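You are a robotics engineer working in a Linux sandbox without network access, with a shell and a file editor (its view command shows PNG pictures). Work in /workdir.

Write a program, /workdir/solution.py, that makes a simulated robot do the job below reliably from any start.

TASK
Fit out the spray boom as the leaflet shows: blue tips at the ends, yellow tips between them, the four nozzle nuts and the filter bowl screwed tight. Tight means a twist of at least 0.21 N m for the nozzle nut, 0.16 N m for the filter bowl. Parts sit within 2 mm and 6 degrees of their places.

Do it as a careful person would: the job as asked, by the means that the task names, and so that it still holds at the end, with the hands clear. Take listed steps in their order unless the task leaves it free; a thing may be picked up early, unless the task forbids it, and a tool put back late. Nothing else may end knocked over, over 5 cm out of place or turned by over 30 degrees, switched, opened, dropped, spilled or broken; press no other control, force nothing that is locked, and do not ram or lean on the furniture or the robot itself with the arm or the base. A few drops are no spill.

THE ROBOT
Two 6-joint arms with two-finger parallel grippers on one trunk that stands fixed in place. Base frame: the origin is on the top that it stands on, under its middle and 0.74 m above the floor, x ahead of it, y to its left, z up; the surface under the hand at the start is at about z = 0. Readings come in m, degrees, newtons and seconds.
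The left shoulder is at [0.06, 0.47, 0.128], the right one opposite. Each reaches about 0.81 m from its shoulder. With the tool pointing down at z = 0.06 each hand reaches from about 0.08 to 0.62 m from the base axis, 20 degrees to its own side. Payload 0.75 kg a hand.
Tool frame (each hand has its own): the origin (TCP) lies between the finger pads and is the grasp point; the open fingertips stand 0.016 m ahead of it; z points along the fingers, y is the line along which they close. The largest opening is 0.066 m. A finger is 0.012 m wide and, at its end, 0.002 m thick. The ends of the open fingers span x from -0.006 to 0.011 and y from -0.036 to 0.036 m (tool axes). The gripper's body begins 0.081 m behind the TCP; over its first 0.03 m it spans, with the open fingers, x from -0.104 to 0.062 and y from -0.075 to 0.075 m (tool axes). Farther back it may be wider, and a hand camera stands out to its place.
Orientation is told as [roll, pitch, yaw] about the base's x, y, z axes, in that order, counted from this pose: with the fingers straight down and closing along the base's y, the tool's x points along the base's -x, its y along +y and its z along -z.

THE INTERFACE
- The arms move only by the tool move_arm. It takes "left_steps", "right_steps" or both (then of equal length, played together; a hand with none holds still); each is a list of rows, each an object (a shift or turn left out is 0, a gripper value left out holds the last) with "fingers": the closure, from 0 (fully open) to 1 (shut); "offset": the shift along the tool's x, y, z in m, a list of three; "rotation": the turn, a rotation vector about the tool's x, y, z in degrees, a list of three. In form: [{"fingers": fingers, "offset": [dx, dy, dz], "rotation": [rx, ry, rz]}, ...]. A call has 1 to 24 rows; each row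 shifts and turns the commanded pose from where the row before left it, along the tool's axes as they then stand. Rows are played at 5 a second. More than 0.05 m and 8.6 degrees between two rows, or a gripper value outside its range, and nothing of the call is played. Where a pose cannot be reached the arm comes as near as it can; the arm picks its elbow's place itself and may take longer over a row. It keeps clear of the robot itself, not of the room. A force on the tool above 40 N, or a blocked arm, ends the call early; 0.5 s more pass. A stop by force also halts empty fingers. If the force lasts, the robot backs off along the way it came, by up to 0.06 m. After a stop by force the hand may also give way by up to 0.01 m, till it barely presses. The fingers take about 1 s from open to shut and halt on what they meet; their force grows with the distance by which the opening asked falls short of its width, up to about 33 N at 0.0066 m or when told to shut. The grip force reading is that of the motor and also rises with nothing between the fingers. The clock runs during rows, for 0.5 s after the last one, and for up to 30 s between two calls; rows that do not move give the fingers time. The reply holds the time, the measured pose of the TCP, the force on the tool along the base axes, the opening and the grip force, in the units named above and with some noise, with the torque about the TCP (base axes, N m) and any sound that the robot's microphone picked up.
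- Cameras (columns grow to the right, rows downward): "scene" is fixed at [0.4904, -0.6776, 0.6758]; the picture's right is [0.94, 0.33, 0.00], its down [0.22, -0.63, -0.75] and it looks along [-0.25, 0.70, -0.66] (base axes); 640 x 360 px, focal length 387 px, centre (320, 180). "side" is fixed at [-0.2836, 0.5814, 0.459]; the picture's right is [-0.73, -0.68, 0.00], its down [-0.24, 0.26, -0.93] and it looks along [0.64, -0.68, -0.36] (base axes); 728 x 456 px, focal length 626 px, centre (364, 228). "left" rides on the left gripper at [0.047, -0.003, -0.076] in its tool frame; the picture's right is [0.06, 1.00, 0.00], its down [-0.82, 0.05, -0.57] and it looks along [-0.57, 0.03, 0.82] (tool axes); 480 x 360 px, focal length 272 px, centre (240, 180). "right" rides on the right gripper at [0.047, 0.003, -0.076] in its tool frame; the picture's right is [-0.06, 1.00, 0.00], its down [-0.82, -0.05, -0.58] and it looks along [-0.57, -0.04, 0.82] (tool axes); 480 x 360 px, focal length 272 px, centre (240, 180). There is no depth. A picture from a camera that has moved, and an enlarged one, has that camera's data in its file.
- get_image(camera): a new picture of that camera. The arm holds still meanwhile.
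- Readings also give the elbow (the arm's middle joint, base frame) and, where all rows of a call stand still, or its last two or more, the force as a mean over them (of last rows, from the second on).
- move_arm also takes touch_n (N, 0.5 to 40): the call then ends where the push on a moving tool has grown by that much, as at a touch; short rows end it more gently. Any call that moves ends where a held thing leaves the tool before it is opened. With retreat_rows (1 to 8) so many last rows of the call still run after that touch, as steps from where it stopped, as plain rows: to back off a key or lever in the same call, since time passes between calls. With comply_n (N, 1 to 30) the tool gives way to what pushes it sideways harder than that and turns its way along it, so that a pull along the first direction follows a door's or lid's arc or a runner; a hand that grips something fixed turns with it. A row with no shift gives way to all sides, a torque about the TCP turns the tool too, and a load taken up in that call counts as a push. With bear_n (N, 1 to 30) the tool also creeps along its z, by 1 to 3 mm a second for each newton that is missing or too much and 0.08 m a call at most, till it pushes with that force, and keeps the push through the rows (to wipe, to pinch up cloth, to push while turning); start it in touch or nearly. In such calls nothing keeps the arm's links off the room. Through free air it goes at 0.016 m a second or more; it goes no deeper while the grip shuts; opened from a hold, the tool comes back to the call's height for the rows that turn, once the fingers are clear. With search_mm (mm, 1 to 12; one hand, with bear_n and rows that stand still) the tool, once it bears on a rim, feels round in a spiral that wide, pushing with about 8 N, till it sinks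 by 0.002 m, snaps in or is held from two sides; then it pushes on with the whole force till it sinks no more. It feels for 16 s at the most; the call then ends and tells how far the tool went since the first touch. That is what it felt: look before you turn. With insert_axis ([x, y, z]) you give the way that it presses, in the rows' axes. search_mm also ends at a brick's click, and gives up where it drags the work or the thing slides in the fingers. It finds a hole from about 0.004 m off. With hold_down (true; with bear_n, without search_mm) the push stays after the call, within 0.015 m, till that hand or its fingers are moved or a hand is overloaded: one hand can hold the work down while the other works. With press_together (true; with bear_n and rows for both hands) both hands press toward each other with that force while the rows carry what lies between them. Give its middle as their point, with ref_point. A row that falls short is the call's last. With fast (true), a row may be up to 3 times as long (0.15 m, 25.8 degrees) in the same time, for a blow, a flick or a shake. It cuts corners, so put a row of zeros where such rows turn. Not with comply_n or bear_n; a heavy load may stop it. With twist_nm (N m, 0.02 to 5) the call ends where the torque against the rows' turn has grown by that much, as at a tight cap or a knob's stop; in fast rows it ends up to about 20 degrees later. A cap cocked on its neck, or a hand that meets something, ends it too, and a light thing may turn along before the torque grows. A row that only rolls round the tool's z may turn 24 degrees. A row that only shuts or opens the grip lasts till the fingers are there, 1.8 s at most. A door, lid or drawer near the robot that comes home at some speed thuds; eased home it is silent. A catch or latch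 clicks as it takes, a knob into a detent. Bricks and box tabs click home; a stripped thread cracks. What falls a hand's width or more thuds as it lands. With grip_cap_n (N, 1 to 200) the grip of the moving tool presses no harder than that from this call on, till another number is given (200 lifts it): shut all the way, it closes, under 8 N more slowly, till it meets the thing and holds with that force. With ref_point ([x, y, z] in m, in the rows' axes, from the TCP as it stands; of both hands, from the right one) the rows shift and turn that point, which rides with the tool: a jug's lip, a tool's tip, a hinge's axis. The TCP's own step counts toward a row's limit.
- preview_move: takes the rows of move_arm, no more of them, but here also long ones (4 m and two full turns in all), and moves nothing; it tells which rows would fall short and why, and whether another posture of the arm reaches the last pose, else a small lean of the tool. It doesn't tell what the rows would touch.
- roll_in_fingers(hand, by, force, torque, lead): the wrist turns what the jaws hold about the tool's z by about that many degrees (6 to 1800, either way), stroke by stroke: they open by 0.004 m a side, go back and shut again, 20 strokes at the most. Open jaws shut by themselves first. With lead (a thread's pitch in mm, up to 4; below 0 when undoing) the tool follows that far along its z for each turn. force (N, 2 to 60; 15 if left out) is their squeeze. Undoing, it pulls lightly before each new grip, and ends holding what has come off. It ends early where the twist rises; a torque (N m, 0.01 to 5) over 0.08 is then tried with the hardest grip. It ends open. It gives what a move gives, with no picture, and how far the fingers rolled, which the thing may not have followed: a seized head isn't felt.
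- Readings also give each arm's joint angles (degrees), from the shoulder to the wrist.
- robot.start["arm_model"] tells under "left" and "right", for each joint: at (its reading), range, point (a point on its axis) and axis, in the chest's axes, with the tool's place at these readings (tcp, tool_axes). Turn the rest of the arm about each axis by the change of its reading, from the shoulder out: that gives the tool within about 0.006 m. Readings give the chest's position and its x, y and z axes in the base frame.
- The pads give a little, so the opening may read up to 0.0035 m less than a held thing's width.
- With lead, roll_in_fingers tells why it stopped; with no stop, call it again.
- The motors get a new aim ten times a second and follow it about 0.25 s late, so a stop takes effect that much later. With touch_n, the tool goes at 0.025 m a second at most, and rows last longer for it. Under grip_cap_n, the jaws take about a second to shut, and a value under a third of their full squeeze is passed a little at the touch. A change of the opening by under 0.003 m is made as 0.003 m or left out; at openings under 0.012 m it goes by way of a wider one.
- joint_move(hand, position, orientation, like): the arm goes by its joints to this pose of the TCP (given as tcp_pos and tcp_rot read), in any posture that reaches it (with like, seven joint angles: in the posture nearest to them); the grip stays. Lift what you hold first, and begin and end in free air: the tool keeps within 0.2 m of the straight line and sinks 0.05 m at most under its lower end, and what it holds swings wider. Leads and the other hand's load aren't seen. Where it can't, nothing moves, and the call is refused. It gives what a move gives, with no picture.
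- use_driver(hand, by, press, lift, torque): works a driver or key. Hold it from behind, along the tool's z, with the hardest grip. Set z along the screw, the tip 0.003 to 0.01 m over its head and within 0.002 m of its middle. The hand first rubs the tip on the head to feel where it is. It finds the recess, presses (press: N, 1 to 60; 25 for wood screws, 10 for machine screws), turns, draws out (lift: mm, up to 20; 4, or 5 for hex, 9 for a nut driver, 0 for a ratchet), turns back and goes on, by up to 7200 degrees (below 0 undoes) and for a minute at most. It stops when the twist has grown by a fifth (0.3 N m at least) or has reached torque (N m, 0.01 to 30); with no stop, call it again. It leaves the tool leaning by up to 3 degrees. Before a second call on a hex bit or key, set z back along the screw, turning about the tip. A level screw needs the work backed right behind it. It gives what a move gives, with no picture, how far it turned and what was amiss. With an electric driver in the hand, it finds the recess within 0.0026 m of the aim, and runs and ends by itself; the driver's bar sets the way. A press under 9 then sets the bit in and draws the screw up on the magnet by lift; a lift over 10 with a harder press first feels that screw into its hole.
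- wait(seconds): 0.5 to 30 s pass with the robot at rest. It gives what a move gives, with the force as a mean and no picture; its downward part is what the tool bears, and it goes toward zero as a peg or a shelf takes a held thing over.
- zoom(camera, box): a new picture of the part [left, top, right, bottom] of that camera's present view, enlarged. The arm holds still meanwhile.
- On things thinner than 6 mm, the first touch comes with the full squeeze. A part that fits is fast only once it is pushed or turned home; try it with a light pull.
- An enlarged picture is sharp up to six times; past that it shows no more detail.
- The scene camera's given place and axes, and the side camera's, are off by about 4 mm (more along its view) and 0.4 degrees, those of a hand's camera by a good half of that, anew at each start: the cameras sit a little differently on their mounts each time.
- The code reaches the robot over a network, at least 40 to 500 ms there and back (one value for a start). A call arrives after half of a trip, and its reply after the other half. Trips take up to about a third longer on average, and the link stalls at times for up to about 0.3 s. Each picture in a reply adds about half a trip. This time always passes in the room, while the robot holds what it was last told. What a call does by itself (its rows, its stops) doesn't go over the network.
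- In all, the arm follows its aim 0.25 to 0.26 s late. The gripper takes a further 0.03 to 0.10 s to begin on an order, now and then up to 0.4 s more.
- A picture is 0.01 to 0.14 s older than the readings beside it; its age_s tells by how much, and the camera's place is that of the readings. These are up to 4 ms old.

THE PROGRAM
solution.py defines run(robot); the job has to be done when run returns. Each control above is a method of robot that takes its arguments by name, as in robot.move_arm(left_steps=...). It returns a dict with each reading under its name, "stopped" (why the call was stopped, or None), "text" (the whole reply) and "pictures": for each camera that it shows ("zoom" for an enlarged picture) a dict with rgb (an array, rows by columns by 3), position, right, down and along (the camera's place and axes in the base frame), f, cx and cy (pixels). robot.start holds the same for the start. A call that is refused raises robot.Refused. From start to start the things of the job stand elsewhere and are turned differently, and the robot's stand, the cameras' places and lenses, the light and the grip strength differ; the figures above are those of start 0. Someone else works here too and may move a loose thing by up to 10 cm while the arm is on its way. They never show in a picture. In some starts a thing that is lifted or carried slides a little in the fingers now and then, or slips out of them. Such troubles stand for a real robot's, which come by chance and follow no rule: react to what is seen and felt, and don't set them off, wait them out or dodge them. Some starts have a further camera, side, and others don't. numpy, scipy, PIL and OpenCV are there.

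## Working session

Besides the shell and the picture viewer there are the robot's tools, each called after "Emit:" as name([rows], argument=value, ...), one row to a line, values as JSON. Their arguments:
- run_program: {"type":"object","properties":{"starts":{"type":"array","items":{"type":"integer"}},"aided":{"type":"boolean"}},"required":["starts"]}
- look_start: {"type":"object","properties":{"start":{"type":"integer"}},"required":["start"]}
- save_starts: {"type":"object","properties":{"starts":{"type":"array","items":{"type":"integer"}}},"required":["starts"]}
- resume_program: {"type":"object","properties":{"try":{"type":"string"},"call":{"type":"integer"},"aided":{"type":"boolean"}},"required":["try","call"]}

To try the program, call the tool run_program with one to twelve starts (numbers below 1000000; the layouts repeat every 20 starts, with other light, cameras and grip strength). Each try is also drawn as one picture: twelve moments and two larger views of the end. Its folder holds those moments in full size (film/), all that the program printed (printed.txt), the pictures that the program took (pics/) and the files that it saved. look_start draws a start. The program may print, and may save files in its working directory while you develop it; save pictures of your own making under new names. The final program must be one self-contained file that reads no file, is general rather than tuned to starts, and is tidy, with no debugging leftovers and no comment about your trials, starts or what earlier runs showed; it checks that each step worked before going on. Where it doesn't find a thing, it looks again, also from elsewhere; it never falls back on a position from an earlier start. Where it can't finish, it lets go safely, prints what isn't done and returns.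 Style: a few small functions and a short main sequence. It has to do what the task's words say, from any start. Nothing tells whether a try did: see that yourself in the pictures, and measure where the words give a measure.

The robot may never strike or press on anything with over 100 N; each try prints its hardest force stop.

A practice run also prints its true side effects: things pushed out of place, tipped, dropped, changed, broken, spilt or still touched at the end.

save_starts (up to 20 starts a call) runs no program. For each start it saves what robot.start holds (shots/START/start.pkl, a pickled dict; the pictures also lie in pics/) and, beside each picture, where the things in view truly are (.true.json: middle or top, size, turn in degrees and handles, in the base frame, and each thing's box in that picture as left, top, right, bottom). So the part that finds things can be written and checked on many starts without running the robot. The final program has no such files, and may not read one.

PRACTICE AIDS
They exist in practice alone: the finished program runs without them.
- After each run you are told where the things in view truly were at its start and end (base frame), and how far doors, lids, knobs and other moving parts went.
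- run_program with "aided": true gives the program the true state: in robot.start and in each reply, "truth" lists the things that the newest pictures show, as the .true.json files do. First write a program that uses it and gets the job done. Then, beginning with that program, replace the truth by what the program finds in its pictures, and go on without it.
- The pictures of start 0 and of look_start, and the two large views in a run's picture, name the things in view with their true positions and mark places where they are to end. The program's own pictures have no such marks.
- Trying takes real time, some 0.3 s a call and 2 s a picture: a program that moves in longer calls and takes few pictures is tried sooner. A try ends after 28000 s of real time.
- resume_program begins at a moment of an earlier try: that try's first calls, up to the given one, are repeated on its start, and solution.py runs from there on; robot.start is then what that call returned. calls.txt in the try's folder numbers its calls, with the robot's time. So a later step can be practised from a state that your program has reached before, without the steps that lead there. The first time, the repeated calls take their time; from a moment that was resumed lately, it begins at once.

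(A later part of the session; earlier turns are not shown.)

Emit:
run_program(starts=[0])

```text
start 0: the program ran to its end; ended at 115 s after 62 calls; force stops 0; side effects: none; picture: runs/007_start0/film.png
truly, at the start (base frame, m): tip strainer middle [0.521, 0.175, 0.015], turned 32.0 degrees; blue spray tip middle [0.323, -0.364, 0.016], turned -79.0 degrees; tip strainer middle [0.351, 0.1, 0.015], turned -24.0 degrees; yellow spray tip middle [0.304, -0.27, 0.016], turned -78.0 degrees; tip strainer middle [0.437, 0.041, 0.015], turned 9.0 degrees; yellow spray tip middle [0.357, -0.308, 0.016], turned -76.0 degrees; tip strainer middle [0.381, 0.142, 0.015], turned 130.0 degrees; blue spray tip middle [0.347, -0.261, 0.016], turned -81.0 degrees; line filter middle [0.31, -0.039, 0.021], turned -129.0 degrees; nozzle nut middle [0.303, 0.307, 0.01], turned -105.0 degrees; nozzle nut middle [0.449, 0.163, 0.01], turned -73.0 degrees; nozzle nut middle [0.396, 0.094, 0.01], turned -81.0 degrees; nozzle nut middle [0.394, 0.034, 0.01], turned -85.0 degrees; filter bowl middle [0.413, -0.074, 0.018], turned 156.0 degrees; spray boom middle [0.22, -0.05, 0.039], turned -90.0 degrees; strainer board middle [0.31, 0.14, 0.007], turned -90.0 degrees
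truly, at the end (base frame, m): tip strainer middle [0.521, 0.175, 0.015], turned 32.0 degrees; blue spray tip middle [0.323, -0.364, 0.016], turned -79.0 degrees; tip strainer middle [0.351, 0.1, 0.015], turned -24.0 degrees; yellow spray tip middle [0.304, -0.27, 0.016], turned -78.0 degrees; tip strainer middle [0.437, 0.041, 0.015], turned 9.0 degrees; yellow spray tip middle [0.357, -0.308, 0.016], turned -76.0 degrees; tip strainer middle [0.381, 0.142, 0.015], turned 130.0 degrees; blue spray tip middle [0.347, -0.261, 0.016], turned -81.0 degrees; line filter middle [0.31, -0.039, 0.021], turned -129.0 degrees; nozzle nut middle [0.303, 0.307, 0.01], turned -105.0 degrees; nozzle nut middle [0.449, 0.163, 0.01], turned -73.0 degrees; nozzle nut middle [0.396, 0.094, 0.01], turned -81.0 degrees; nozzle nut middle [0.394, 0.034, 0.01], turned -85.0 degrees; filter bowl middle [0.413, -0.074, 0.018], turned 156.0 degrees; spray boom middle [0.22, -0.05, 0.039], turned -90.0 degrees; strainer board middle [0.31, 0.14, 0.007], turned -90.0 degrees
62.7, 13.5, 0.0, 88.7, -0.1, 79.5, 62.6] 56.5
int3 [0.2 0.3 1.8] [-1.4, 0.6, 0.1] [-2.0, -2.5, -0.4] [62.7, 13.5, 0.0, 88.6, -0.1, 79.4, 62.6] 57.8
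   wait [0.6 0.5 2. ] [-1.4, 0.5, 0.1] [-1.2, -1.2, 0.0] [62.7, 13.5, 0.0, 88.6, -0.1, 79.4, 62.6] 59.7
int4 [ 2.5  1.7 -1. ] [-1.4, 0.6, 0.1] [6.0, 11.1, 3.3] [63.3, 13.5, 0.0, 90.0, -0.1, 78.1, 63.2] 61.0
int4 [ 1.4 -0.4 -3.5] [-1.8, 0.7, 0.1] [6.7, 13.6, 0.2] [63.3, 13.4, 0.0, 90.6, -0.1, 77.9, 63.2] 62.4
int4 [-1.1  0.1 -1.2] [-1.6, 0.6, 0.1] [5.0, 9.4, -2.8] [63.7, 13.1, 0.0, 90.7, -0.1, 78.0, 63.5] 63.8
int4 [-1.5 -0.9 -0.9] [-1.9, 0.8, 0.1] [2.2, 5.6, -4.9] [63.7, 13.0, 0.0, 90.7, -0.1, 78.4, 63.5] 65.1
int4 [-1.4 -0.9  0. ] [-1.9, 0.8, 0.1] [-1.3, -0.8, -6.6] [63.7, 13.0, 0.0, 90.5, -0.1, 78.6, 63.5] 66.5
int4 [-0.6 -0.1  1.9] [-1.7, 0.7, 0.1] [-1.3, -2.4, -6.0] [63.6, 13.0, 0.0, 90.2, -0.1, 78.7, 63.5] 67.8
int4 [-0.1 -0.1  2.3] [-1.6, 0.7, 0.1] [-0.2, -0.9, -2.0] [63.6, 13.0, 0.0, 90.1, -0.1, 78.7, 63.4] 69.2
   wait [-0.  -0.1  2.3] [-1.6, 0.6, 0.1] [-1.1, -0.7, -1.6] [63.6, 13.0, 0.0, 90.1, -0.1, 78.7, 63.4] 71.0
jm [-0.3 -0.4 -6. ] [-1.1, 0.4, 0.1] [3.5, 7.1, 2.6] [63.6, 12.9, 0.0, 91.8, -0.1, 76.5, 63.4] 72.3
dith0.004 [ -1.1  -1.6 -11.1] [-1.6, 0.6, 0.0] [0.3, 3.4, -2.7] [63.7, 12.9, 0.0, 93.1, -0.1, 75.8, 63.7] 75.9
dith0.004 [-1.3 -2.  -7.3] [-1.1, 0.4, 0.0] [-2.1, -3.0, -1.7] [63.8, 12.9, 0.0, 92.4, -0.1, 75.9, 63.7] 79.5
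dith0.004 [-0.9 -2.3 -8.2] [-1.2, 0.4, 0.1] [-0.1, -2.1, -2.5] [63.1, 12.9, 0.0, 92.3, -0.1, 76.1, 63.0] 83.0
dith0.004 [-0.7 -2.3 -4.5] [-0.9, 0.3, 0.1] [0.5, 0.4, 1.6] [62.7, 12.9, 0.0, 92.0, -0.1, 76.1, 62.7] 86.6
dith0.008 [-0.1 -2.1 -6.1] [-1.3, 0.5, 0.1] [0.1, 0.3, 0.0] [63.0, 12.9, 0.0, 92.2, -0.1, 76.3, 62.9] 90.1
dith0.008 [ 0.3 -1.8 -9. ] [-1.4, 0.6, 0.1] [1.2, 1.7, 0.3] [63.2, 12.9, 0.0, 92.9, -0.1, 75.7, 63.2] 93.7
dith0.008 [-0.6 -3.6 -9.3] [-1.6, 0.7, 0.1] [1.4, 1.6, -0.1] [63.1, 12.8, 0.0, 92.8, -0.1, 76.1, 63.0] 97.2
dith0.008 [ -2.   -3.6 -12.4] [-1.9, 0.8, 0.1] [1.7, 1.7, -5.4] [63.4, 12.8, 0.0, 93.1, -0.1, 76.3, 63.3] 100.8
dith0.012 [ -0.6  -1.2 -10.6] [-1.3, 0.5, 0.1] [3.3, 6.8, -0.9] [62.7, 12.2, 0.0, 92.6, -0.1, 76.6, 62.6] 104.3
dith0.012 [ 0.1 -2.1 -6. ] [-0.9, 0.3, 0.0] [0.6, 0.2, 0.7] [62.2, 12.3, 0.0, 91.4, -0.1, 77.2, 62.1] 107.9
dith0.012 [-2.3 -2.6 -7.3] [-1.3, 0.5, 0.1] [-1.0, -0.6, -0.2] [62.8, 12.8, 0.0, 89.8, -0.1, 78.9, 62.7] 111.5
dith0.012 [-0.1 -0.  -3.7] [-0.7, 0.2, 0.1] [-0.9, -2.1, 2.7] [62.3, 13.9, 0.0, 87.3, -0.1, 79.6, 62.2] 115.0
```

```bash
cd /workdir; d=$(ls -d runs/* | tail -1); echo $d; head -45 $d/printed.txt
```

```text
runs/007_start0
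jm [ -0.1  -0.5 -12. ] [-1.6, 0.8, 0.1] [7.6, 14.7, 0.1] [62.8, 14.3, 0.0, 90.5, 0.0, 77.0, 62.6] 1.6
wait [ -0.4  -0.9 -12.2] [-1.6, 0.8, 0.1] [6.9, 12.6, 0.6] [62.8, 14.2, 0.0, 90.7, 0.0, 76.9, 62.6] 3.6
wait [ -0.5  -1.  -12.1] [-1.6, 0.7, 0.1] [5.7, 11.6, 0.0] [62.8, 14.1, 0.0, 90.8, 0.0, 76.9, 62.6] 5.5
wait [ -0.6  -1.2 -12.2] [-1.6, 0.7, 0.2] [5.8, 11.6, 0.4] [62.8, 14.1, 0.0, 90.8, 0.0, 76.9, 62.6] 7.4
wait [ -0.6  -1.3 -12.1] [-1.6, 0.7, 0.2] [4.8, 9.8, -0.1] [62.9, 14.0, 0.0, 90.8, -0.1, 76.9, 62.6] 9.3
zero [ -0.7  -1.3 -12. ] [-1.5, 0.7, 0.2] [4.6, 10.2, -1.1] [62.9, 14.0, 0.0, 90.8, -0.1, 76.9, 62.6] 10.5
zero [ -0.7  -1.4 -11.8] [-1.5, 0.7, 0.2] [4.3, 10.2, -0.1] [62.9, 14.0, 0.0, 90.9, -0.1, 76.8, 62.6] 11.7
zero [ -0.8  -1.4 -11.7] [-1.5, 0.7, 0.2] [4.7, 8.7, -0.9] [62.9, 14.0, 0.0, 90.9, -0.1, 76.8, 62.7] 12.8
zero [ -0.9  -1.3 -11.5] [-1.5, 0.7, 0.2] [3.9, 8.4, -0.5] [62.9, 13.9, 0.0, 90.9, -0.1, 76.8, 62.7] 14.0
int0 [-1.  -0.8 -5.3] [-1.9, 0.8, 0.2] [0.0, 0.4, -6.3] [62.9, 13.9, 0.0, 89.4, -0.1, 78.8, 62.7] 15.3
int0 [-0.4 -0.8  0.1] [-2.0, 0.9, 0.2] [0.0, 1.3, -6.6] [62.8, 13.8, 0.0, 88.5, -0.1, 79.9, 62.6] 16.6
int0 [0.3 0.2 2.1] [-1.7, 0.8, 0.2] [-0.4, -0.1, -6.1] [62.8, 13.7, 0.0, 88.1, -0.1, 80.1, 62.6] 18.0
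int0 [0.3 0.4 2.5] [-1.7, 0.7, 0.2] [1.1, 1.4, -2.1] [62.8, 13.7, 0.0, 88.1, -0.1, 80.1, 62.6] 19.4
int0 [0.8 1.  1.3] [-1.4, 0.6, 0.2] [6.2, 11.3, 1.3] [62.8, 13.7, 0.0, 88.4, -0.1, 79.5, 62.6] 20.7
int0 [ 0.1 -0.  -1. ] [-1.5, 0.6, 0.2] [7.2, 12.7, 2.2] [62.8, 13.6, 0.0, 88.8, -0.1, 79.2, 62.6] 22.0
int0 [ 0.  -0.2 -1. ] [-1.5, 0.6, 0.2] [7.6, 12.1, 1.4] [62.8, 13.6, 0.0, 88.9, -0.1, 79.2, 62.6] 23.4
   wait [-0.1 -0.3 -0.9] [-1.5, 0.6, 0.2] [5.6, 11.2, 0.2] [62.8, 13.6, 0.0, 88.9, -0.1, 79.2, 62.6] 25.3
int1 [-0.5  0.9 -1.8] [-1.6, 0.7, 0.2] [4.4, 9.0, -3.5] [62.8, 13.5, 0.0, 89.0, -0.1, 79.2, 62.6] 26.6
int1 [-1.2 -0.4 -0.6] [-1.8, 0.8, 0.2] [3.0, 4.3, -5.2] [62.8, 13.4, 0.0, 88.9, -0.1, 79.7, 62.6] 28.0
int1 [-1.3 -0.5  0.5] [-1.9, 0.8, 0.2] [-0.5, 2.0, -5.5] [62.8, 13.4, 0.0, 88.7, -0.1, 80.0, 62.6] 29.5
int1 [ 0.1 -0.7  1.6] [-1.8, 0.8, 0.2] [-1.3, -1.2, -4.1] [62.6, 13.3, 0.0, 88.6, -0.1, 80.0, 62.4] 30.9
int1 [ 0.3 -0.5  2. ] [-1.7, 0.7, 0.2] [-1.0, -1.2, -2.9] [62.6, 13.3, 0.0, 88.6, -0.1, 80.0, 62.4] 32.2
int1 [1.  0.6 2.1] [-1.4, 0.6, 0.2] [-1.4, -1.2, -1.4] [62.6, 13.3, 0.0, 88.5, -0.1, 79.7, 62.4] 33.5
int1 [1.1 1.6 2.3] [-1.2, 0.5, 0.2] [2.9, 4.7, 2.1] [62.6, 13.3, 0.0, 88.5, -0.1, 79.5, 62.4] 34.9
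   wait [1.1 1.5 2.2] [-1.2, 0.4, 0.2] [2.1, 3.8, 2.2] [62.6, 13.3, 0.0, 88.5, -0.1, 79.4, 62.4] 36.8
int2 [-1.3 -0.2  2.9] [-0.6, 0.2, 0.2] [1.6, 2.9, 4.7] [62.5, 13.3, 0.0, 88.7, -0.1, 78.6, 62.3] 38.2
int2 [0.6 0.2 2. ] [-0.4, 0.0, 0.2] [0.3, 1.0, 4.2] [62.3, 13.3, 0.0, 88.9, -0.1, 78.1, 62.1] 39.5
int2 [ 0.5 -0.5 -0.1] [-0.4, 0.0, 0.2] [1.1, 1.9, 5.1] [62.3, 13.3, 0.0, 89.3, -0.1, 77.7, 62.1] 40.9
int2 [ 0.4 -0.6 -0.6] [-0.4, 0.1, 0.2] [0.8, 0.4, 4.3] [62.3, 13.4, 0.0, 89.3, -0.1, 77.7, 62.1] 42.2
int2 [ 0.4 -0.5 -1.1] [-0.5, 0.1, 0.2] [-2.3, -5.4, -0.4] [62.3, 13.5, 0.0, 89.3, -0.1, 77.7, 62.1] 43.5
int2 [-0.  -0.4 -1.5] [-0.6, 0.1, 0.2] [-3.5, -9.8, -2.2] [62.4, 13.5, 0.0, 89.3, -0.1, 77.8, 62.2] 44.9
int2 [ 0.1 -0.4 -0.3] [-0.8, 0.2, 0.2] [-5.8, -10.5, -4.7] [62.4, 13.6, 0.0, 88.9, -0.1, 78.3, 62.2] 46.3
   wait [ 0.1 -0.2 -0.1] [-0.7, 0.2, 0.2] [-4.5, -9.9, -2.7] [62.4, 13.6, 0.0, 88.9, -0.1, 78.3, 62.2] 48.2
int3 [ 0.4  2.8 -0.4] [-0.8, 0.3, 0.1] [1.5, 2.9, 1.7] [62.8, 13.6, 0.0, 89.0, -0.1, 78.3, 62.7] 49.6
int3 [-0.8  0.1 -3.7] [-1.4, 0.6, 0.1] [5.8, 12.2, 1.3] [62.8, 13.6, 0.0, 89.7, -0.1, 78.3, 62.7] 50.9
int3 [-1.3 -1.2 -3.7] [-1.7, 0.7, 0.1] [-0.3, -2.6, -5.8] [62.8, 13.6, 0.0, 89.7, -0.1, 78.6, 62.7] 52.3
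int3 [-0.3 -0.6  0.7] [-1.7, 0.7, 0.1] [-1.3, -4.2, -6.2] [62.7, 13.6, 0.0, 88.8, -0.1, 79.5, 62.6] 53.7
int3 [-0.1 -0.4  1.1] [-1.7, 0.7, 0.1] [-1.4, -3.3, -5.7] [62.7, 13.5, 0.0, 88.8, -0.1, 79.5, 62.6] 55.0
int3 [-0.1 -0.2  1.7] [-1.6, 0.6, 0.1] [-2.1, -3.5, -3.0] [62.7, 13.5, 0.0, 88.7, -0.1, 79.5, 62.6] 56.5
int3 [0.2 0.3 1.8] [-1.4, 0.6, 0.1] [-2.0, -2.5, -0.4] [62.7, 13.5, 0.0, 88.6, -0.1, 79.4, 62.6] 57.8
   wait [0.6 0.5 2. ] [-1.4, 0.5, 0.1] [-1.2, -1.2, 0.0] [62.7, 13.5, 0.0, 88.6, -0.1, 79.4, 62.6] 59.7
int4 [ 2.5  1.7 -1. ] [-1.4, 0.6, 0.1] [6.0, 11.1, 3.3] [63.3, 13.5, 0.0, 90.0, -0.1, 78.1, 63.2] 61.0
int4 [ 1.4 -0.4 -3.5] [-1.8, 0.7, 0.1] [6.7, 13.6, 0.2] [63.3, 13.4, 0.0, 90.6, -0.1, 77.9, 63.2] 62.4
int4 [-1.1  0.1 -1.2] [-1.6, 0.6, 0.1] [5.0, 9.4, -2.8] [63.7, 13.1, 0.0, 90.7, -0.1, 78.0, 63.5] 63.8
int4 [-1.5 -0.9 -0.9] [-1.9, 0.8, 0.1] [2.2, 5.6, -4.9] [63.7, 13.0, 0.0, 90.7, -0.1, 78.4, 63.5] 65.1
```

```bash
cd /workdir; cat > kin.py <<'E'
import numpy as np
from scipy.spatial.transform import Rotation as Rot
R0=np.diag([-1.,1,-1])
JI=[0,1,3,4,5,6]
class Kin:
    def __init__(s,start,h):
        m=start['arm_model'][h]; s.q0=np.radians(m['at'])[JI]; s.P=np.array(m['point'])[JI]+start['chest position']; s.A=np.array(m['axis'])[JI]; s.A/=np.linalg.norm(s.A,axis=1)[:,None]
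        s.T=np.eye(4); s.T[:3,:3]=Rot.from_matrix(np.array(m['tool_axes']).T).as_matrix(); s.T[:3,3]=np.array(m['tcp'])+start['chest position']
    def fk(s,q):
        T=np.eye(4); ax=[];pt=[]
        for a,p,d in zip(s.A,s.P,q-s.q0):
            ax.append(T[:3,:3]@a); pt.append(T[:3,:3]@p+T[:3,3])
            D=np.eye(4); D[:3,:3]=Rot.from_rotvec(a*d).as_matrix(); D[:3,3]=p-D[:3,:3]@p; T=T@D
        T=T@s.T; ax=np.array(ax); return T,np.vstack([np.cross(ax,T[:3,3]-np.array(pt)).T,ax.T])
    def ik(s,T,q):
        for i in range(30):
            F,J=s.fk(q); e=np.r_[T[:3,3]-F[:3,3],Rot.from_matrix(T[:3,:3]@F[:3,:3].T).as_rotvec()]
            q=q+np.linalg.solve(J.T@J+1e-6*np.eye(6),J.T@e)
        return q
def toolT(r,h):
    T=np.eye(4); T[:3,:3]=Rot.from_euler('xyz',r[h+'_tcp_rot'],degrees=True).as_matrix()@R0; T[:3,3]=r[h+'_tcp_pos']; return T
E
python3 -c "
from kin import *
import pickle
s=pickle.load(open('shots/0/start.pkl','rb')); L=pickle.load(open('runs/005_start0/log.pkl','rb'))
for e in L[::4]:
    h=e['hand']; K=Kin(s,h); q=np.radians(e['read'][h+'_joint angles'])[JI]; T=toolT(e['read'],h); F,J=K.fk(q)
    print(h,((F-T)[:3,3]*1000).round(1),Rot.from_matrix(T[:3,:3]@F[:3,:3].T).as_rotvec(degrees=True).round(2),np.degrees(K.ik(T,q)-q).round(2))
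"
cat kin.py > solution.py; cat >> solution.py <<'E'
import pickle
def run(robot):
    LOG=[]
    for h,sg in(('right',-1),('left',1)):
      K=Kin(robot.start,h)
      for t in([0.2,sg*0.25,0.14],[0.2,sg*0.05,0.14],[0.25,-sg*0.05,0.14]):
        r=robot.joint_move(hand=h,position=t,orientation=[0,0,0])
        C=np.eye(4); C[:3,:3]=R0; C[:3,3]=t
        qc=K.ik(C,np.radians(r[h+'_joint angles'])[JI]); base=qc.copy()
        amp=np.radians([1,2.5,1.5,1.5,1.5,1.5])
        for u in [1,.8,.6,.4,.2,0,-.2,-.4,-.6,-1,-.8,-.6,-.4,-.2,0,.2,.4,.6,1]:
            qc=base+amp*u; N=K.fk(qc)[0]; D=np.linalg.inv(C)@N; C=N
            rv=Rot.from_matrix(D[:3,:3]).as_rotvec(degrees=True)
            r=robot.move_arm(**{h+'_steps':[{'offset':D[:3,3].tolist(),'rotation':rv.tolist()},{}]})
            q=K.ik(toolT(r,h),qc); J=K.fk(q)[1]
            LOG.append((h,t,u,np.degrees(qc),np.degrees(q),J.T@np.r_[r[h+'_wrist_force'],r[h+'_torque']],r['clock']))
      robot.joint_move(hand=h,position=[.25,sg*.35,.2],orientation=[0,0,0])
    pickle.dump(LOG,open('log.pkl','wb'))
E
```

```text
right [-0.2 -0.1 -0.2] [-0.    0.02 -0.04] [-0.02  0.04 -0.11  0.02  0.07  0.02]
right [-0.4 -0.2  0.3] [-0.05  0.    0.04] [-0.03  0.11 -0.1  -0.02  0.04 -0.07]
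right [-0.2 -0.5 -0.1] [ 0.13 -0.06  0.05] [ 0.01 -0.   -0.01  0.02 -0.13 -0.04]
right [0.1 0.3 0.6] [-0.1   0.09 -0.  ] [-0.03  0.07  0.04  0.02  0.01 -0.04]
right [ 0.  -0.3  0.3] [-0.   -0.01  0.04] [ 0.02  0.06 -0.04 -0.01 -0.02 -0.01]
right [ 0.1 -0.5 -0.3] [0.03 0.07 0.06] [ 0.03  0.08 -0.17  0.06  0.11 -0.  ]
right [-0.2  0.3  0.1] [-0.03  0.02 -0.01] [-0.06  0.03 -0.02 -0.02  0.02 -0.04]
right [-0.4 -0.2  0.1] [ 0.08 -0.08 -0.03] [-0.02  0.01  0.   -0.03 -0.11  0.01]
right [-0.3  0.1 -0.1] [-0.02 -0.01  0.01] [-0.02  0.02 -0.05 -0.03  0.04 -0.03]
left [ 0.1  0.  -0.2] [-0.01 -0.01 -0.05] [ 0.01 -0.01 -0.01 -0.    0.02 -0.04]
left [0.4 0.1 0.5] [ 0.07  0.06 -0.07] [ 0.03  0.07 -0.03  0.03  0.05 -0.04]
left [ 0.  -0.2  0.5] [0.06 0.02 0.1 ] [-0.01  0.03  0.06 -0.   -0.03  0.09]
left [-0.2 -0.3  0.1] [-0.01  0.04  0.05] [-0.06  0.    0.01  0.04  0.01 -0.02]
left [-0.  -0.2  0.2] [-0.01 -0.    0.05] [-0.04  0.01  0.04  0.01 -0.06  0.01]
```

Emit:
run_program(starts=[0,21,42])

```text
start 0: the program ran to its end; ended at 174 s after 122 calls; force stops 0; side effects: none; picture: runs/008_start0/film.png
truly, at the start (base frame, m): tip strainer middle [0.521, 0.175, 0.015], turned 32.0 degrees; blue spray tip middle [0.323, -0.364, 0.016], turned -79.0 degrees; tip strainer middle [0.351, 0.1, 0.015], turned -24.0 degrees; yellow spray tip middle [0.304, -0.27, 0.016], turned -78.0 degrees; tip strainer middle [0.437, 0.041, 0.015], turned 9.0 degrees; yellow spray tip middle [0.357, -0.308, 0.016], turned -76.0 degrees; tip strainer middle [0.381, 0.142, 0.015], turned 130.0 degrees; blue spray tip middle [0.347, -0.261, 0.016], turned -81.0 degrees; line filter middle [0.31, -0.039, 0.021], turned -129.0 degrees; nozzle nut middle [0.303,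 0.307, 0.01], turned -105.0 degrees; nozzle nut middle [0.449, 0.163, 0.01], turned -73.0 degrees; nozzle nut middle [0.396, 0.094, 0.01], turned -81.0 degrees; nozzle nut middle [0.394, 0.034, 0.01], turned -85.0 degrees; filter bowl middle [0.413, -0.074, 0.018], turned 156.0 degrees; spray boom middle [0.22, -0.05, 0.039], turned -90.0 degrees; strainer board middle [0.31, 0.14, 0.007], turned -90.0 degrees
truly, at the end (base frame, m): tip strainer middle [0.521, 0.175, 0.015], turned 32.0 degrees; blue spray tip middle [0.323, -0.364, 0.016], turned -79.0 degrees; tip strainer middle [0.351, 0.1, 0.015], turned -24.0 degrees; yellow spray tip middle [0.304, -0.27, 0.016], turned -78.0 degrees; tip strainer middle [0.437, 0.041, 0.015], turned 9.0 degrees; yellow spray tip middle [0.357, -0.308, 0.016], turned -76.0 degrees; tip strainer middle [0.381, 0.142, 0.015], turned 130.0 degrees; blue spray tip middle [0.347, -0.261, 0.016], turned -81.0 degrees; line filter middle [0.31, -0.039, 0.021], turned -129.0 degrees; nozzle nut middle [0.303, 0.307, 0.01], turned -105.0 degrees; nozzle nut middle [0.449, 0.163, 0.01], turned -73.0 degrees; nozzle nut middle [0.396, 0.094, 0.01], turned -81.0 degrees; nozzle nut middle [0.394, 0.034, 0.01], turned -85.0 degrees; filter bowl middle [0.413, -0.074, 0.018], turned 156.0 degrees; red spray tip middle [0.314, -0.317, 0.016], turned -78.0 degrees; tip board middle [0.335, -0.312, 0.005], turned -78.0 degrees

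start 21: the program ran to its end; ended at 127 s after 122 calls; force stops 0; side effects: none; picture: runs/008_start21/film.png
truly, at the start (base frame, m): tip strainer middle [0.312, -0.077, 0.015], turned -68.0 degrees; blue spray tip middle [0.333, -0.34, 0.016], turned -90.0 degrees; tip strainer middle [0.197, 0.246, 0.015], turned -83.0 degrees; yellow spray tip middle [0.331, -0.244, 0.016], turned -89.0 degrees; tip strainer middle [0.372, 0.292, 0.015], turned -70.0 degrees; yellow spray tip middle [0.376, -0.292, 0.016], turned -87.0 degrees; tip strainer middle [0.486, 0.203, 0.015], turned 90.0 degrees; blue spray tip middle [0.375, -0.244, 0.016], turned -92.0 degrees; line filter middle [0.31, -0.03, 0.021], turned -82.0 degrees; nozzle nut middle [0.278, 0.281, 0.01], turned -39.0 degrees; nozzle nut middle [0.398, 0.164, 0.01], turned -113.0 degrees; nozzle nut middle [0.397, 0.113, 0.01], turned -89.0 degrees; nozzle nut middle [0.395, 0.052, 0.01], turned -100.0 degrees; filter bowl middle [0.386, -0.06, 0.018], turned 63.0 degrees; strainer board middle [0.31, 0.14, 0.007], turned -90.0 degrees; spray boom middle [0.22, -0.05, 0.039], turned -90.0 degrees
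truly, at the end (base frame, m): tip strainer middle [0.312, -0.077, 0.015], turned -68.0 degrees; blue spray tip middle [0.333, -0.34, 0.016], turned -90.0 degrees; tip strainer middle [0.197, 0.246, 0.015], turned -83.0 degrees; yellow spray tip middle [0.331, -0.244, 0.016], turned -89.0 degrees; tip strainer middle [0.372, 0.292, 0.015], turned -70.0 degrees; yellow spray tip middle [0.376, -0.292, 0.016], turned -87.0 degrees; tip strainer middle [0.486, 0.203, 0.015], turned 90.0 degrees; blue spray tip middle [0.375, -0.244, 0.016], turned -92.0 degrees; line filter middle [0.31, -0.03, 0.021], turned -82.0 degrees; nozzle nut middle [0.278, 0.281, 0.01], turned -39.0 degrees; nozzle nut middle [0.398, 0.164, 0.01], turned -113.0 degrees; nozzle nut middle [0.397, 0.113, 0.01], turned -89.0 degrees; nozzle nut middle [0.395, 0.052, 0.01], turned -100.0 degrees; filter bowl middle [0.386, -0.06, 0.018], turned 63.0 degrees; red spray tip middle [0.332, -0.292, 0.016], turned -89.0 degrees; red spray tip middle [0.377, -0.34, 0.016], turned -89.0 degrees

start 42: the program crashed; ended at 41 s after 41 calls; force stops 0; side effects: none; picture: runs/008_start42/film.png
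truly, at the start (base frame, m): tip strainer middle [0.228, -0.073, 0.015], turned -14.0 degrees; blue spray tip middle [0.193, -0.322, 0.016], turned -90.0 degrees; tip strainer middle [0.249, 0.353, 0.015], turned 64.0 degrees; yellow spray tip middle [0.192, -0.226, 0.016], turned -90.0 degrees; tip strainer middle [0.35, 0.004, 0.015], turned -31.0 degrees; yellow spray tip middle [0.236, -0.274, 0.016], turned -88.0 degrees; tip strainer middle [0.275, -0.048, 0.015], turned 8.0 degrees; blue spray tip middle [0.236, -0.226, 0.016], turned -92.0 degrees; line filter middle [0.234, -0.009, 0.021], turned -66.0 degrees; nozzle nut middle [0.303, 0.274, 0.01], turned -15.0 degrees; nozzle nut middle [0.282, 0.143, 0.01], turned 41.0 degrees; nozzle nut middle [0.295, 0.091, 0.01], turned -90.0 degrees; nozzle nut middle [0.343, -0.047, 0.01], turned -1.0 degrees; filter bowl middle [0.295, -0.125, 0.018], turned 142.0 degrees; leaflet middle [0.486, -0.034, 0.133], turned -88.0 degrees; strainer board middle [0.21, 0.14, 0.007], turned -90.0 degrees
truly, at the end (base frame, m): tip strainer middle [0.228, -0.073, 0.015], turned -14.0 degrees; blue spray tip middle [0.193, -0.322, 0.016], turned -90.0 degrees; tip strainer middle [0.249, 0.353, 0.015], turned 64.0 degrees; yellow spray tip middle [0.192, -0.226, 0.016], turned -90.0 degrees; tip strainer middle [0.35, 0.004, 0.015], turned -31.0 degrees; yellow spray tip middle [0.236, -0.274, 0.016], turned -88.0 degrees; tip strainer middle [0.275, -0.048, 0.015], turned 8.0 degrees; blue spray tip middle [0.236, -0.226, 0.016], turned -92.0 degrees; line filter middle [0.234, -0.009, 0.021], turned -66.0 degrees; nozzle nut middle [0.303, 0.274, 0.01], turned -15.0 degrees; nozzle nut middle [0.282, 0.143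, 0.01], turned 41.0 degrees; nozzle nut middle [0.295, 0.091, 0.01], turned -90.0 degrees; nozzle nut middle [0.343, -0.047, 0.01], turned -1.0 degrees; filter bowl middle [0.295, -0.125, 0.018], turned 142.0 degrees; spray boom middle [0.12, -0.05, 0.039], turned -90.0 degrees; strainer board middle [0.21, 0.14, 0.007], turned -90.0 degrees
Traceback (most recent call last):
  File "solution.py", line 28, in run
    r=robot.joint_move(hand=h,position=t,orientation=[0,0,0])
Refused: it found no way there; nothing moved
```

```bash
cd /workdir; python3 -c "
import pickle,glob,numpy as np
np.set_printoptions(linewidth=200,suppress=True,precision=2)
for n,d in enumerate(sorted(glob.glob('runs/008*'))):
    L=pickle.load(open(d+'/log.pkl','rb')); print(d)
    for g in range(6):
        G=L[g*19:g*19+19]
        if n==0 and g in(1,):
            for e in G: print('%5.1f'%e[2],e[3]-e[4],e[4]-G[0][4],e[5])
        lo=G[9][3]-G[9][4]; hi=G[18][3]-G[18][4]
        print(G[0][0],G[0][1],'half',(hi-lo)/2,'mid',(hi+lo)/2,'tau',(G[18][5]-G[9][5])/2,'taumid',(G[18][5]+G[9][5])/2)
"
```

```text
runs/008_start0
right [0.2, -0.25, 0.14] half [0.24 0.53 0.6  0.08 0.1  0.22] mid [-0.05 -0.31 -0.66  0.17  0.   -0.1 ] tau [-0.19 -1.32 -1.33 -0.3  -0.26 -0.06] taumid [-0.01  0.25 -0.04  0.02 -0.18  0.01]
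  1.0 [ 0.1  -0.17 -0.28  0.21  0.45  0.09] [0. 0. 0. 0. 0. 0.] [-0.47 -2.25 -1.56 -0.32 -0.18 -0.04]
  0.8 [-0.11 -0.75 -0.56 -0.03  0.02 -0.23] [ 0.01  0.08 -0.02 -0.06  0.13  0.02] [-0.26 -0.1   0.07  0.02  0.36  0.03]
  0.6 [-0.1  -1.27 -0.4  -0.14 -0.25 -0.37] [-0.21  0.1  -0.47 -0.25  0.1  -0.13] [0.82 1.7  2.85 0.49 1.2  0.06]
  0.4 [-0.02 -1.74 -0.43 -0.2  -0.4   0.03] [-0.48  0.07 -0.75 -0.49 -0.05 -0.83] [-0.06  2.02  1.77  0.09  0.46  0.07]
  0.2 [-0.18 -1.84 -0.66 -0.06 -0.19 -0.26] [-0.52 -0.33 -0.82 -0.92 -0.56 -0.85] [ 0.03  2.79  1.51  0.11 -0.21  0.02]
  0.0 [-0.16 -1.87 -0.47 -0.   -0.51 -0.04] [-0.74 -0.8  -1.31 -1.29 -0.54 -1.36] [ 0.24  2.07 -0.    0.21 -0.8  -0.01]
 -0.2 [-0.15 -1.78 -0.66 -0.26 -0.34 -0.15] [-0.96 -1.39 -1.42 -1.33 -1.01 -1.56] [-0.38  2.22  0.27  0.01 -0.68  0.08]
 -0.4 [-0.25 -1.84 -0.62  0.05 -0.37 -0.38] [-1.06 -1.83 -1.75 -1.94 -1.29 -1.63] [-0.09  2.05  0.01  0.08 -0.77  0.03]
 -0.6 [-0.19 -2.09 -0.35 -0.07 -0.48 -0.45] [-1.31 -2.08 -2.33 -2.12 -1.48 -1.86] [ 0.01  2.2   0.6  -0.02 -0.53  0.01]
 -1.0 [-0.05 -1.87 -0.42 -0.29 -0.33 -0.03] [-1.85 -3.3  -2.86 -2.49 -2.22 -2.88] [ 0.29  2.68  1.37  0.26 -0.33  0.04]
 -0.8 [ 0.12 -1.35 -0.21  0.04 -0.06  0.23] [-1.82 -3.32 -2.77 -2.53 -2.19 -2.84] [-0.5   1.26  0.73 -0.08 -0.31  0.  ]
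 -0.6 [ 0.17 -0.78 -0.02  0.22  0.12 -0.1 ] [-1.67 -3.39 -2.65 -2.4  -2.07 -2.21] [-0.14 -0.36 -1.24 -0.19 -1.05 -0.04]
 -0.4 [ 0.13 -0.29  0.05  0.24  0.23  0.  ] [-1.43 -3.38 -2.43 -2.13 -1.88 -2.01] [-0.57 -1.37 -0.72 -0.37 -0.06 -0.03]
 -0.2 [ 0.09 -0.52  0.24  0.11 -0.15  0.12] [-1.19 -2.65 -2.31 -1.7  -1.21 -1.82] [-0.56 -1.05 -0.29 -0.38  0.11 -0.01]
  0.0 [ 0.24 -0.24 -0.19  0.1   0.14  0.42] [-1.15 -2.43 -1.59 -1.39 -1.19 -1.83] [ 0.14 -1.65 -1.55 -0.08 -0.1  -0.05]
  0.2 [ 0.15 -0.14 -0.39  0.17  0.42  0.08] [-0.86 -2.03 -1.09 -1.15 -1.17 -1.19] [-0.3  -1.5  -0.7  -0.3   0.09 -0.07]
  0.4 [ 0.12 -0.23 -0.15  0.07 -0.    0.25] [-0.62 -1.44 -1.02 -0.75 -0.45 -1.06] [-0.16 -0.87  0.47 -0.25  0.53 -0.04]
  0.6 [ 0.2  -0.09 -0.49  0.01  0.36  0.14] [-0.5  -1.08 -0.38 -0.39 -0.51 -0.64] [-0.02 -0.63  0.17 -0.09  0.25 -0.01]
  1.0 [ 0.04 -0.09 -0.47  0.03  0.5   0.29] [ 0.05 -0.08  0.19  0.18 -0.05 -0.19] [ 0.16 -1.57 -1.   -0.02 -0.1  -0.  ]
right [0.2, -0.05, 0.14] half [ 0.05  0.89 -0.03  0.16  0.41  0.16] mid [-0.   -0.98 -0.45 -0.13  0.08  0.13] tau [-0.06 -2.13 -1.19 -0.14  0.12 -0.02] taumid [ 0.23  0.56  0.18  0.12 -0.21  0.02]
right [0.25, 0.05, 0.14] half [0.16 0.62 0.9  0.01 0.01 0.21] mid [-0.01 -1.2  -0.62 -0.05 -0.   -0.21] tau [-0.13 -2.58 -1.11 -0.17  0.25  0.01] taumid [ 0.1   0.4  -0.23  0.05 -0.58 -0.  ]
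left [0.2, 0.25, 0.14] half [0.13 0.46 0.5  0.05 0.17 0.23] mid [ 0.29 -0.41 -0.52 -0.06  0.12  0.22] tau [-0.2  -1.36 -1.51 -0.19 -0.26 -0.02] taumid [ 0.12  0.1  -0.3   0.07 -0.28 -0.  ]
left [0.2, 0.05, 0.14] half [ 0.1   0.72  0.42  0.33  0.25 -0.03] mid [ 0.11 -1.01 -0.43  0.01 -0.01  0.1 ] tau [-0.16 -2.11 -1.38 -0.21 -0.13 -0.06] taumid [ 0.1   0.58  0.02  0.05 -0.3   0.01]
left [0.25, -0.05, 0.14] half [ 0.15  0.71  0.31  0.09  0.04 -0.04] mid [-0.06 -0.83 -1.2   0.12  0.56  0.02] tau [-0.27 -1.1   0.68 -0.14  1.62  0.  ] taumid [ 0.01 -2.09 -3.02 -0.   -2.23 -0.01]
runs/008_start21
right [0.2, -0.25, 0.14] half [-0.05  0.29  0.54  0.32  0.13 -0.09] mid [ 0.01 -0.48 -0.44  0.01  0.06 -0.03] tau [-0.18 -1.47 -1.66 -0.29 -0.31 -0.04] taumid [ 0.1   0.2  -0.16  0.09 -0.21  0.01]
right [0.2, -0.05, 0.14] half [0.15 0.7  0.5  0.04 0.25 0.38] mid [ 0.02 -1.16 -0.32 -0.   -0.04 -0.08] tau [ 0.18 -2.26 -1.4  -0.03 -0.12 -0.01] taumid [ 0.16  0.68  0.    0.09 -0.35  0.  ]
right [0.25, 0.05, 0.14] half [ 0.04  0.59  0.7   0.17 -0.15  0.25] mid [-0.02 -1.11 -0.53  0.09  0.3  -0.05] tau [-0.1  -1.13  0.58 -0.11  1.44  0.01] taumid [-0.28 -0.7  -1.79 -0.12 -1.83 -0.01]
left [0.2, 0.25, 0.14] half [ 0.03  0.44  0.36  0.18  0.13 -0.02] mid [ 0.12 -0.42 -0.46  0.03  0.09  0.13] tau [-0.   -0.85 -0.18 -0.09  0.2  -0.06] taumid [-0.06  0.04 -0.48 -0.03 -0.34  0.  ]
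left [0.2, 0.05, 0.14] half [ 0.17  0.8   0.33 -0.01  0.15  0.31] mid [-0.13 -0.85 -0.61  0.07  0.02 -0.04] tau [-0.11 -1.91 -0.48 -0.21  0.39 -0.05] taumid [ 0.31  0.49 -0.07  0.15 -0.29 -0.01]
left [0.25, -0.05, 0.14] half [ 0.13  0.57  0.7   0.14 -0.3   0.35] mid [ 0.01 -1.33 -0.36 -0.06 -0.09  0.16] tau [-0.17  1.03  3.45 -0.16  3.48  0.01] taumid [ 0.03  0.24 -0.55 -0.02 -0.9   0.01]Traceback (most recent call last):
  File "<string>", line 5, in <module>
    L=pickle.load(open(d+'/log.pkl','rb')); print(d)
                  ~~~~^^^^^^^^^^^^^^^^^^^
FileNotFoundError: [Errno 2] No such file or directory: 'runs/008_start42/log.pkl'
```

```bash
cd /workdir; cat kin.py > solution.py; cat >> solution.py <<'E'
import pickle
def run(robot):
    LOG=[]; h='right'; K=Kin(robot.start,h); t=[0.22,-0.12,0.14]
    r=robot.joint_move(hand=h,position=t,orientation=[0,0,0])
    C=np.eye(4); C[:3,:3]=R0; C[:3,3]=t
    base=K.ik(C,np.radians(r[h+'_joint angles'])[JI])
    def go(tag,qs):
        nonlocal C
        rows=[]
        for qc in qs:
            N=K.fk(base+np.radians(qc))[0]; D=np.linalg.inv(C)@N; C=N
            rows.append({'offset':D[:3,3].tolist(),'rotation':Rot.from_matrix(D[:3,:3]).as_rotvec(degrees=True).tolist()})
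        r=robot.move_arm(**{h+'_steps':rows})
        q=K.ik(toolT(r,h),base); LOG.append((tag,np.array(qs[-1]),np.degrees(q-base),np.array(r[h+'_tcp_pos']),K.fk(base+np.radians(qs[-1]))[0][:3,3]))
    s=np.array([1,1,1,1,-1,1.])
    go('pre',[-2*s]*2); go('pre',[0*s]*2)
    for k in range(24): go('tiny',[s*.05*k])
    rng=np.random.default_rng(0)
    for back,n in((1,1),(1,3),(2,2),(2,8)):
      for k in range(8):
        d=rng.uniform(-.3,.3,6); b=s*back*np.array([.6,1.2,1,.8,1,0])
        go('back%d_%d'%(back,n),[d-b]*2+[d-b*(1-(i+1)/n) for i in range(n)]+[d])
    pickle.dump(LOG,open('log.pkl','wb'))
E
```

```text
(no output)
```

Emit:
run_program(starts=[0])

```text
start 0: the program ran to its end; ended at 105 s after 59 calls; force stops 0; side effects: none; picture: runs/009_start0/film.png
truly, at the start (base frame, m): tip strainer middle [0.521, 0.175, 0.015], turned 32.0 degrees; blue spray tip middle [0.323, -0.364, 0.016], turned -79.0 degrees; tip strainer middle [0.351, 0.1, 0.015], turned -24.0 degrees; yellow spray tip middle [0.304, -0.27, 0.016], turned -78.0 degrees; tip strainer middle [0.437, 0.041, 0.015], turned 9.0 degrees; yellow spray tip middle [0.357, -0.308, 0.016], turned -76.0 degrees; tip strainer middle [0.381, 0.142, 0.015], turned 130.0 degrees; blue spray tip middle [0.347, -0.261, 0.016], turned -81.0 degrees; line filter middle [0.31, -0.039, 0.021], turned -129.0 degrees; nozzle nut middle [0.303, 0.307, 0.01], turned -105.0 degrees; nozzle nut middle [0.449, 0.163, 0.01], turned -73.0 degrees; nozzle nut middle [0.396, 0.094, 0.01], turned -81.0 degrees; nozzle nut middle [0.394, 0.034, 0.01], turned -85.0 degrees; filter bowl middle [0.413, -0.074, 0.018], turned 156.0 degrees; spray boom middle [0.22, -0.05, 0.039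], turned -90.0 degrees; strainer board middle [0.31, 0.14, 0.007], turned -90.0 degrees
truly, at the end (base frame, m): tip strainer middle [0.521, 0.175, 0.015], turned 32.0 degrees; blue spray tip middle [0.323, -0.364, 0.016], turned -79.0 degrees; tip strainer middle [0.351, 0.1, 0.015], turned -24.0 degrees; yellow spray tip middle [0.304, -0.27, 0.016], turned -78.0 degrees; tip strainer middle [0.437, 0.041, 0.015], turned 9.0 degrees; yellow spray tip middle [0.357, -0.308, 0.016], turned -76.0 degrees; tip strainer middle [0.381, 0.142, 0.015], turned 130.0 degrees; blue spray tip middle [0.347, -0.261, 0.016], turned -81.0 degrees; line filter middle [0.31, -0.039, 0.021], turned -129.0 degrees; nozzle nut middle [0.303, 0.307, 0.01], turned -105.0 degrees; nozzle nut middle [0.449, 0.163, 0.01], turned -73.0 degrees; nozzle nut middle [0.396, 0.094, 0.01], turned -81.0 degrees; nozzle nut middle [0.394, 0.034, 0.01], turned -85.0 degrees; filter bowl middle [0.413, -0.074, 0.018], turned 156.0 degrees; spray boom middle [0.22, -0.05, 0.039], turned -90.0 degrees; red spray tip middle [0.314, -0.317, 0.016], turned -78.0 degrees
```

```bash
cd /workdir; python3 -c "
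import pickle,glob,numpy as np
np.set_printoptions(linewidth=200,suppress=True,precision=2)
L=pickle.load(open('runs/009_start0/log.pkl','rb'))
for e in L:
    if e[0]=='tiny': print(e[0],e[1][0].round(2),e[2],(e[3]-e[4])*1000)
for t in sorted({e[0] for e in L}):
    E=np.array([e[1]-e[2] for e in L if e[0]==t]); P=np.array([(e[3]-e[4])*1000 for e in L if e[0]==t]); print(t,E.mean(0),E.std(0),P.mean(0),P.std(0))
"
```

```text
tiny 0.0 [-0.21 -0.21  0.5   0.01 -0.06 -0.31] [ 0.3 -2.6 -1.1]
tiny 0.05 [-0.11 -0.04  0.47 -0.04 -0.12 -0.2 ] [ 0.48 -2.26 -1.51]
tiny 0.1 [-0.18 -0.05  0.66  0.01 -0.39 -0.28] [ 1.27 -2.51 -1.82]
tiny 0.15 [-0.05  0.06  0.63 -0.04 -0.38 -0.04] [ 1.15 -2.26 -1.84]
tiny 0.2 [ 0.11  0.41  0.67  0.03 -0.41  0.2 ] [ 0.43 -1.91 -3.75]
tiny 0.25 [ 0.18  0.53  0.6  -0.06 -0.28  0.29] [ 0.72 -2.06 -3.66]
tiny 0.3 [ 0.47  0.51  0.7  -0.05 -0.35  0.49] [-0.7  -1.61 -3.37]
tiny 0.35 [ 0.43  0.57  0.75  0.04 -0.43  0.41] [-0.21 -1.76 -3.49]
tiny 0.4 [ 0.45  0.68  0.79  0.19 -0.4   0.49] [-0.42 -1.9  -3.8 ]
tiny 0.45 [ 0.46  0.67  0.81  0.19 -0.42  0.5 ] [-0.04 -2.05 -3.32]
tiny 0.5 [ 0.6   0.76  0.82  0.15 -0.42  0.55] [-0.25 -1.89 -3.33]
tiny 0.55 [ 0.63  0.79  0.8   0.24 -0.39  0.55] [-0.26 -1.83 -2.85]
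tiny 0.6 [ 0.72  0.84  0.81  0.25 -0.45  0.64] [-0.27 -1.57 -2.66]
tiny 0.65 [ 0.75  0.83  0.87  0.19 -0.63  0.69] [ 0.31 -1.41 -2.28]
tiny 0.7 [ 0.75  1.09  0.77  0.4  -0.5   0.73] [ 0.2  -1.25 -2.99]
tiny 0.75 [ 0.77  1.11  0.77  0.4  -0.51  0.75] [ 0.59 -1.28 -2.51]
tiny 0.8 [ 0.8   1.11  0.85  0.49 -0.55  0.65] [ 0.48 -1.42 -2.33]
tiny 0.85 [ 0.93  1.06  1.05  0.49 -0.71  0.78] [-0.03 -1.65 -2.44]
tiny 0.9 [ 0.96  1.05  1.13  0.44 -0.9   0.83] [ 0.56 -1.48 -2.16]
tiny 0.95 [ 0.96  1.16  1.1   0.74 -0.87  1.14] [ 0.15 -1.21 -2.18]
tiny 1.0 [ 0.99  1.22  1.11  0.7  -0.84  1.18] [ 0.54 -1.44 -2.  ]
tiny 1.05 [ 0.99  1.18  1.22  0.7  -0.92  1.17] [ 0.93 -1.87 -1.71]
tiny 1.1 [ 1.1   1.24  1.2   0.66 -0.86  1.29] [ 0.83 -1.79 -1.43]
tiny 1.15 [ 1.08  1.23  1.25  0.99 -0.89  1.28] [ 0.32 -1.71 -1.05]
back1_1 [-0.   -0.27 -0.31  0.27 -0.03 -0.19] [0.11 0.12 0.17 0.1  0.17 0.11] [ 0.16 -1.8  -3.34] [0.66 0.65 1.18]
back1_3 [-0.05 -0.19 -0.35  0.32  0.1  -0.27] [0.05 0.18 0.14 0.09 0.24 0.04] [ 0.15 -1.5  -3.  ] [0.21 0.53 1.2 ]
back2_2 [ 0.01  0.03 -0.38  0.27  0.03 -0.19] [0.11 0.19 0.22 0.08 0.24 0.16] [ 0.13 -2.02 -1.72] [0.7  0.9  1.09]
back2_8 [-0.04 -0.19 -0.47  0.27  0.21 -0.18] [0.1  0.12 0.09 0.04 0.14 0.11] [-0.05 -1.69 -3.64] [0.48 0.72 0.86]
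pre [ 0.07 -0.61 -0.69 -0.04  0.22 -0.01] [0.13 0.82 0.25 0.03 0.2  0.31] [-0.6  -2.1  -7.69] [0.9  0.4  6.79]
tiny [ 0.01 -0.17 -0.27  0.28 -0.05  0.  ] [0.11 0.15 0.15 0.12 0.15 0.15] [ 0.3  -1.78 -2.48] [0.49 0.37 0.83]
```

```bash
cd /workdir; cat > solution.py <<'E'
import numpy as np, cv2, time, pickle
LOG=[]
def run(robot):
    def jm(h,p,o):
        try: return robot.joint_move(hand=h,position=list(map(float,p)),orientation=list(map(float,o)))
        except robot.Refused as e:
            print('refused',h,p,o,e); return None
    def pic(h,r,box=None,tag=''):
        q=robot.zoom(camera=h,box=box) if box else robot.get_image(camera=h)
        p=list(q['pictures'].values())[0]
        LOG.append(dict(tag=tag,hand=h,read={k:v for k,v in r.items() if k not in('pictures','text')},pic=p,truth=q.get('truth')))
    for h,s in(('left',1),('right',-1)): jm(h,[0.25,s*0.42,0.22],[0,0,0])
    for h,s in(('right',-1),('left',1)):
        r=jm(h,[0.15,s*0.3,0.2],[0,0,0])
        for f in(0,.35,.7,.85,0):
            r=robot.move_arm(**{h+'_steps':[{'fingers':f}]*3}); print(f,r[h+'_width'])
            pic(h,r,tag='fing')
            if f in (0,.7): pic(h,r,[130,60,350,225] if f==0 else [180,90,300,180],tag='fingz')
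        for p,o in [([.2,s*.3,.22],[0,20,0]),([.2,s*.15,.22],[0,20,0]),([.2,0,.22],[0,20,0]),([.3,s*.3,.22],[0,0,0]),([.3,s*.15,.22],[0,0,0]),([.3,0,.2],[0,0,0]),([.3,s*.1,.13],[0,0,0]),([.3,s*.2,.13],[0,0,0]),([.3,s*.28,.13],[0,0,0]),([.3,s*.1,.13],[0,0,-s*70]),([.3,s*.1,.13],[0,0,s*70]),([.2,s*.1,.14],[0,0,0]),([.2,0,.14],[0,0,0])]:
            r=jm(h,p,o)
            if r: pic(h,r,tag='survey')
        jm(h,[0.25,s*0.42,0.22],[0,0,0])
    pickle.dump((robot.start,LOG),open('log.pkl','wb'))
E
```

```text
(no output)
```

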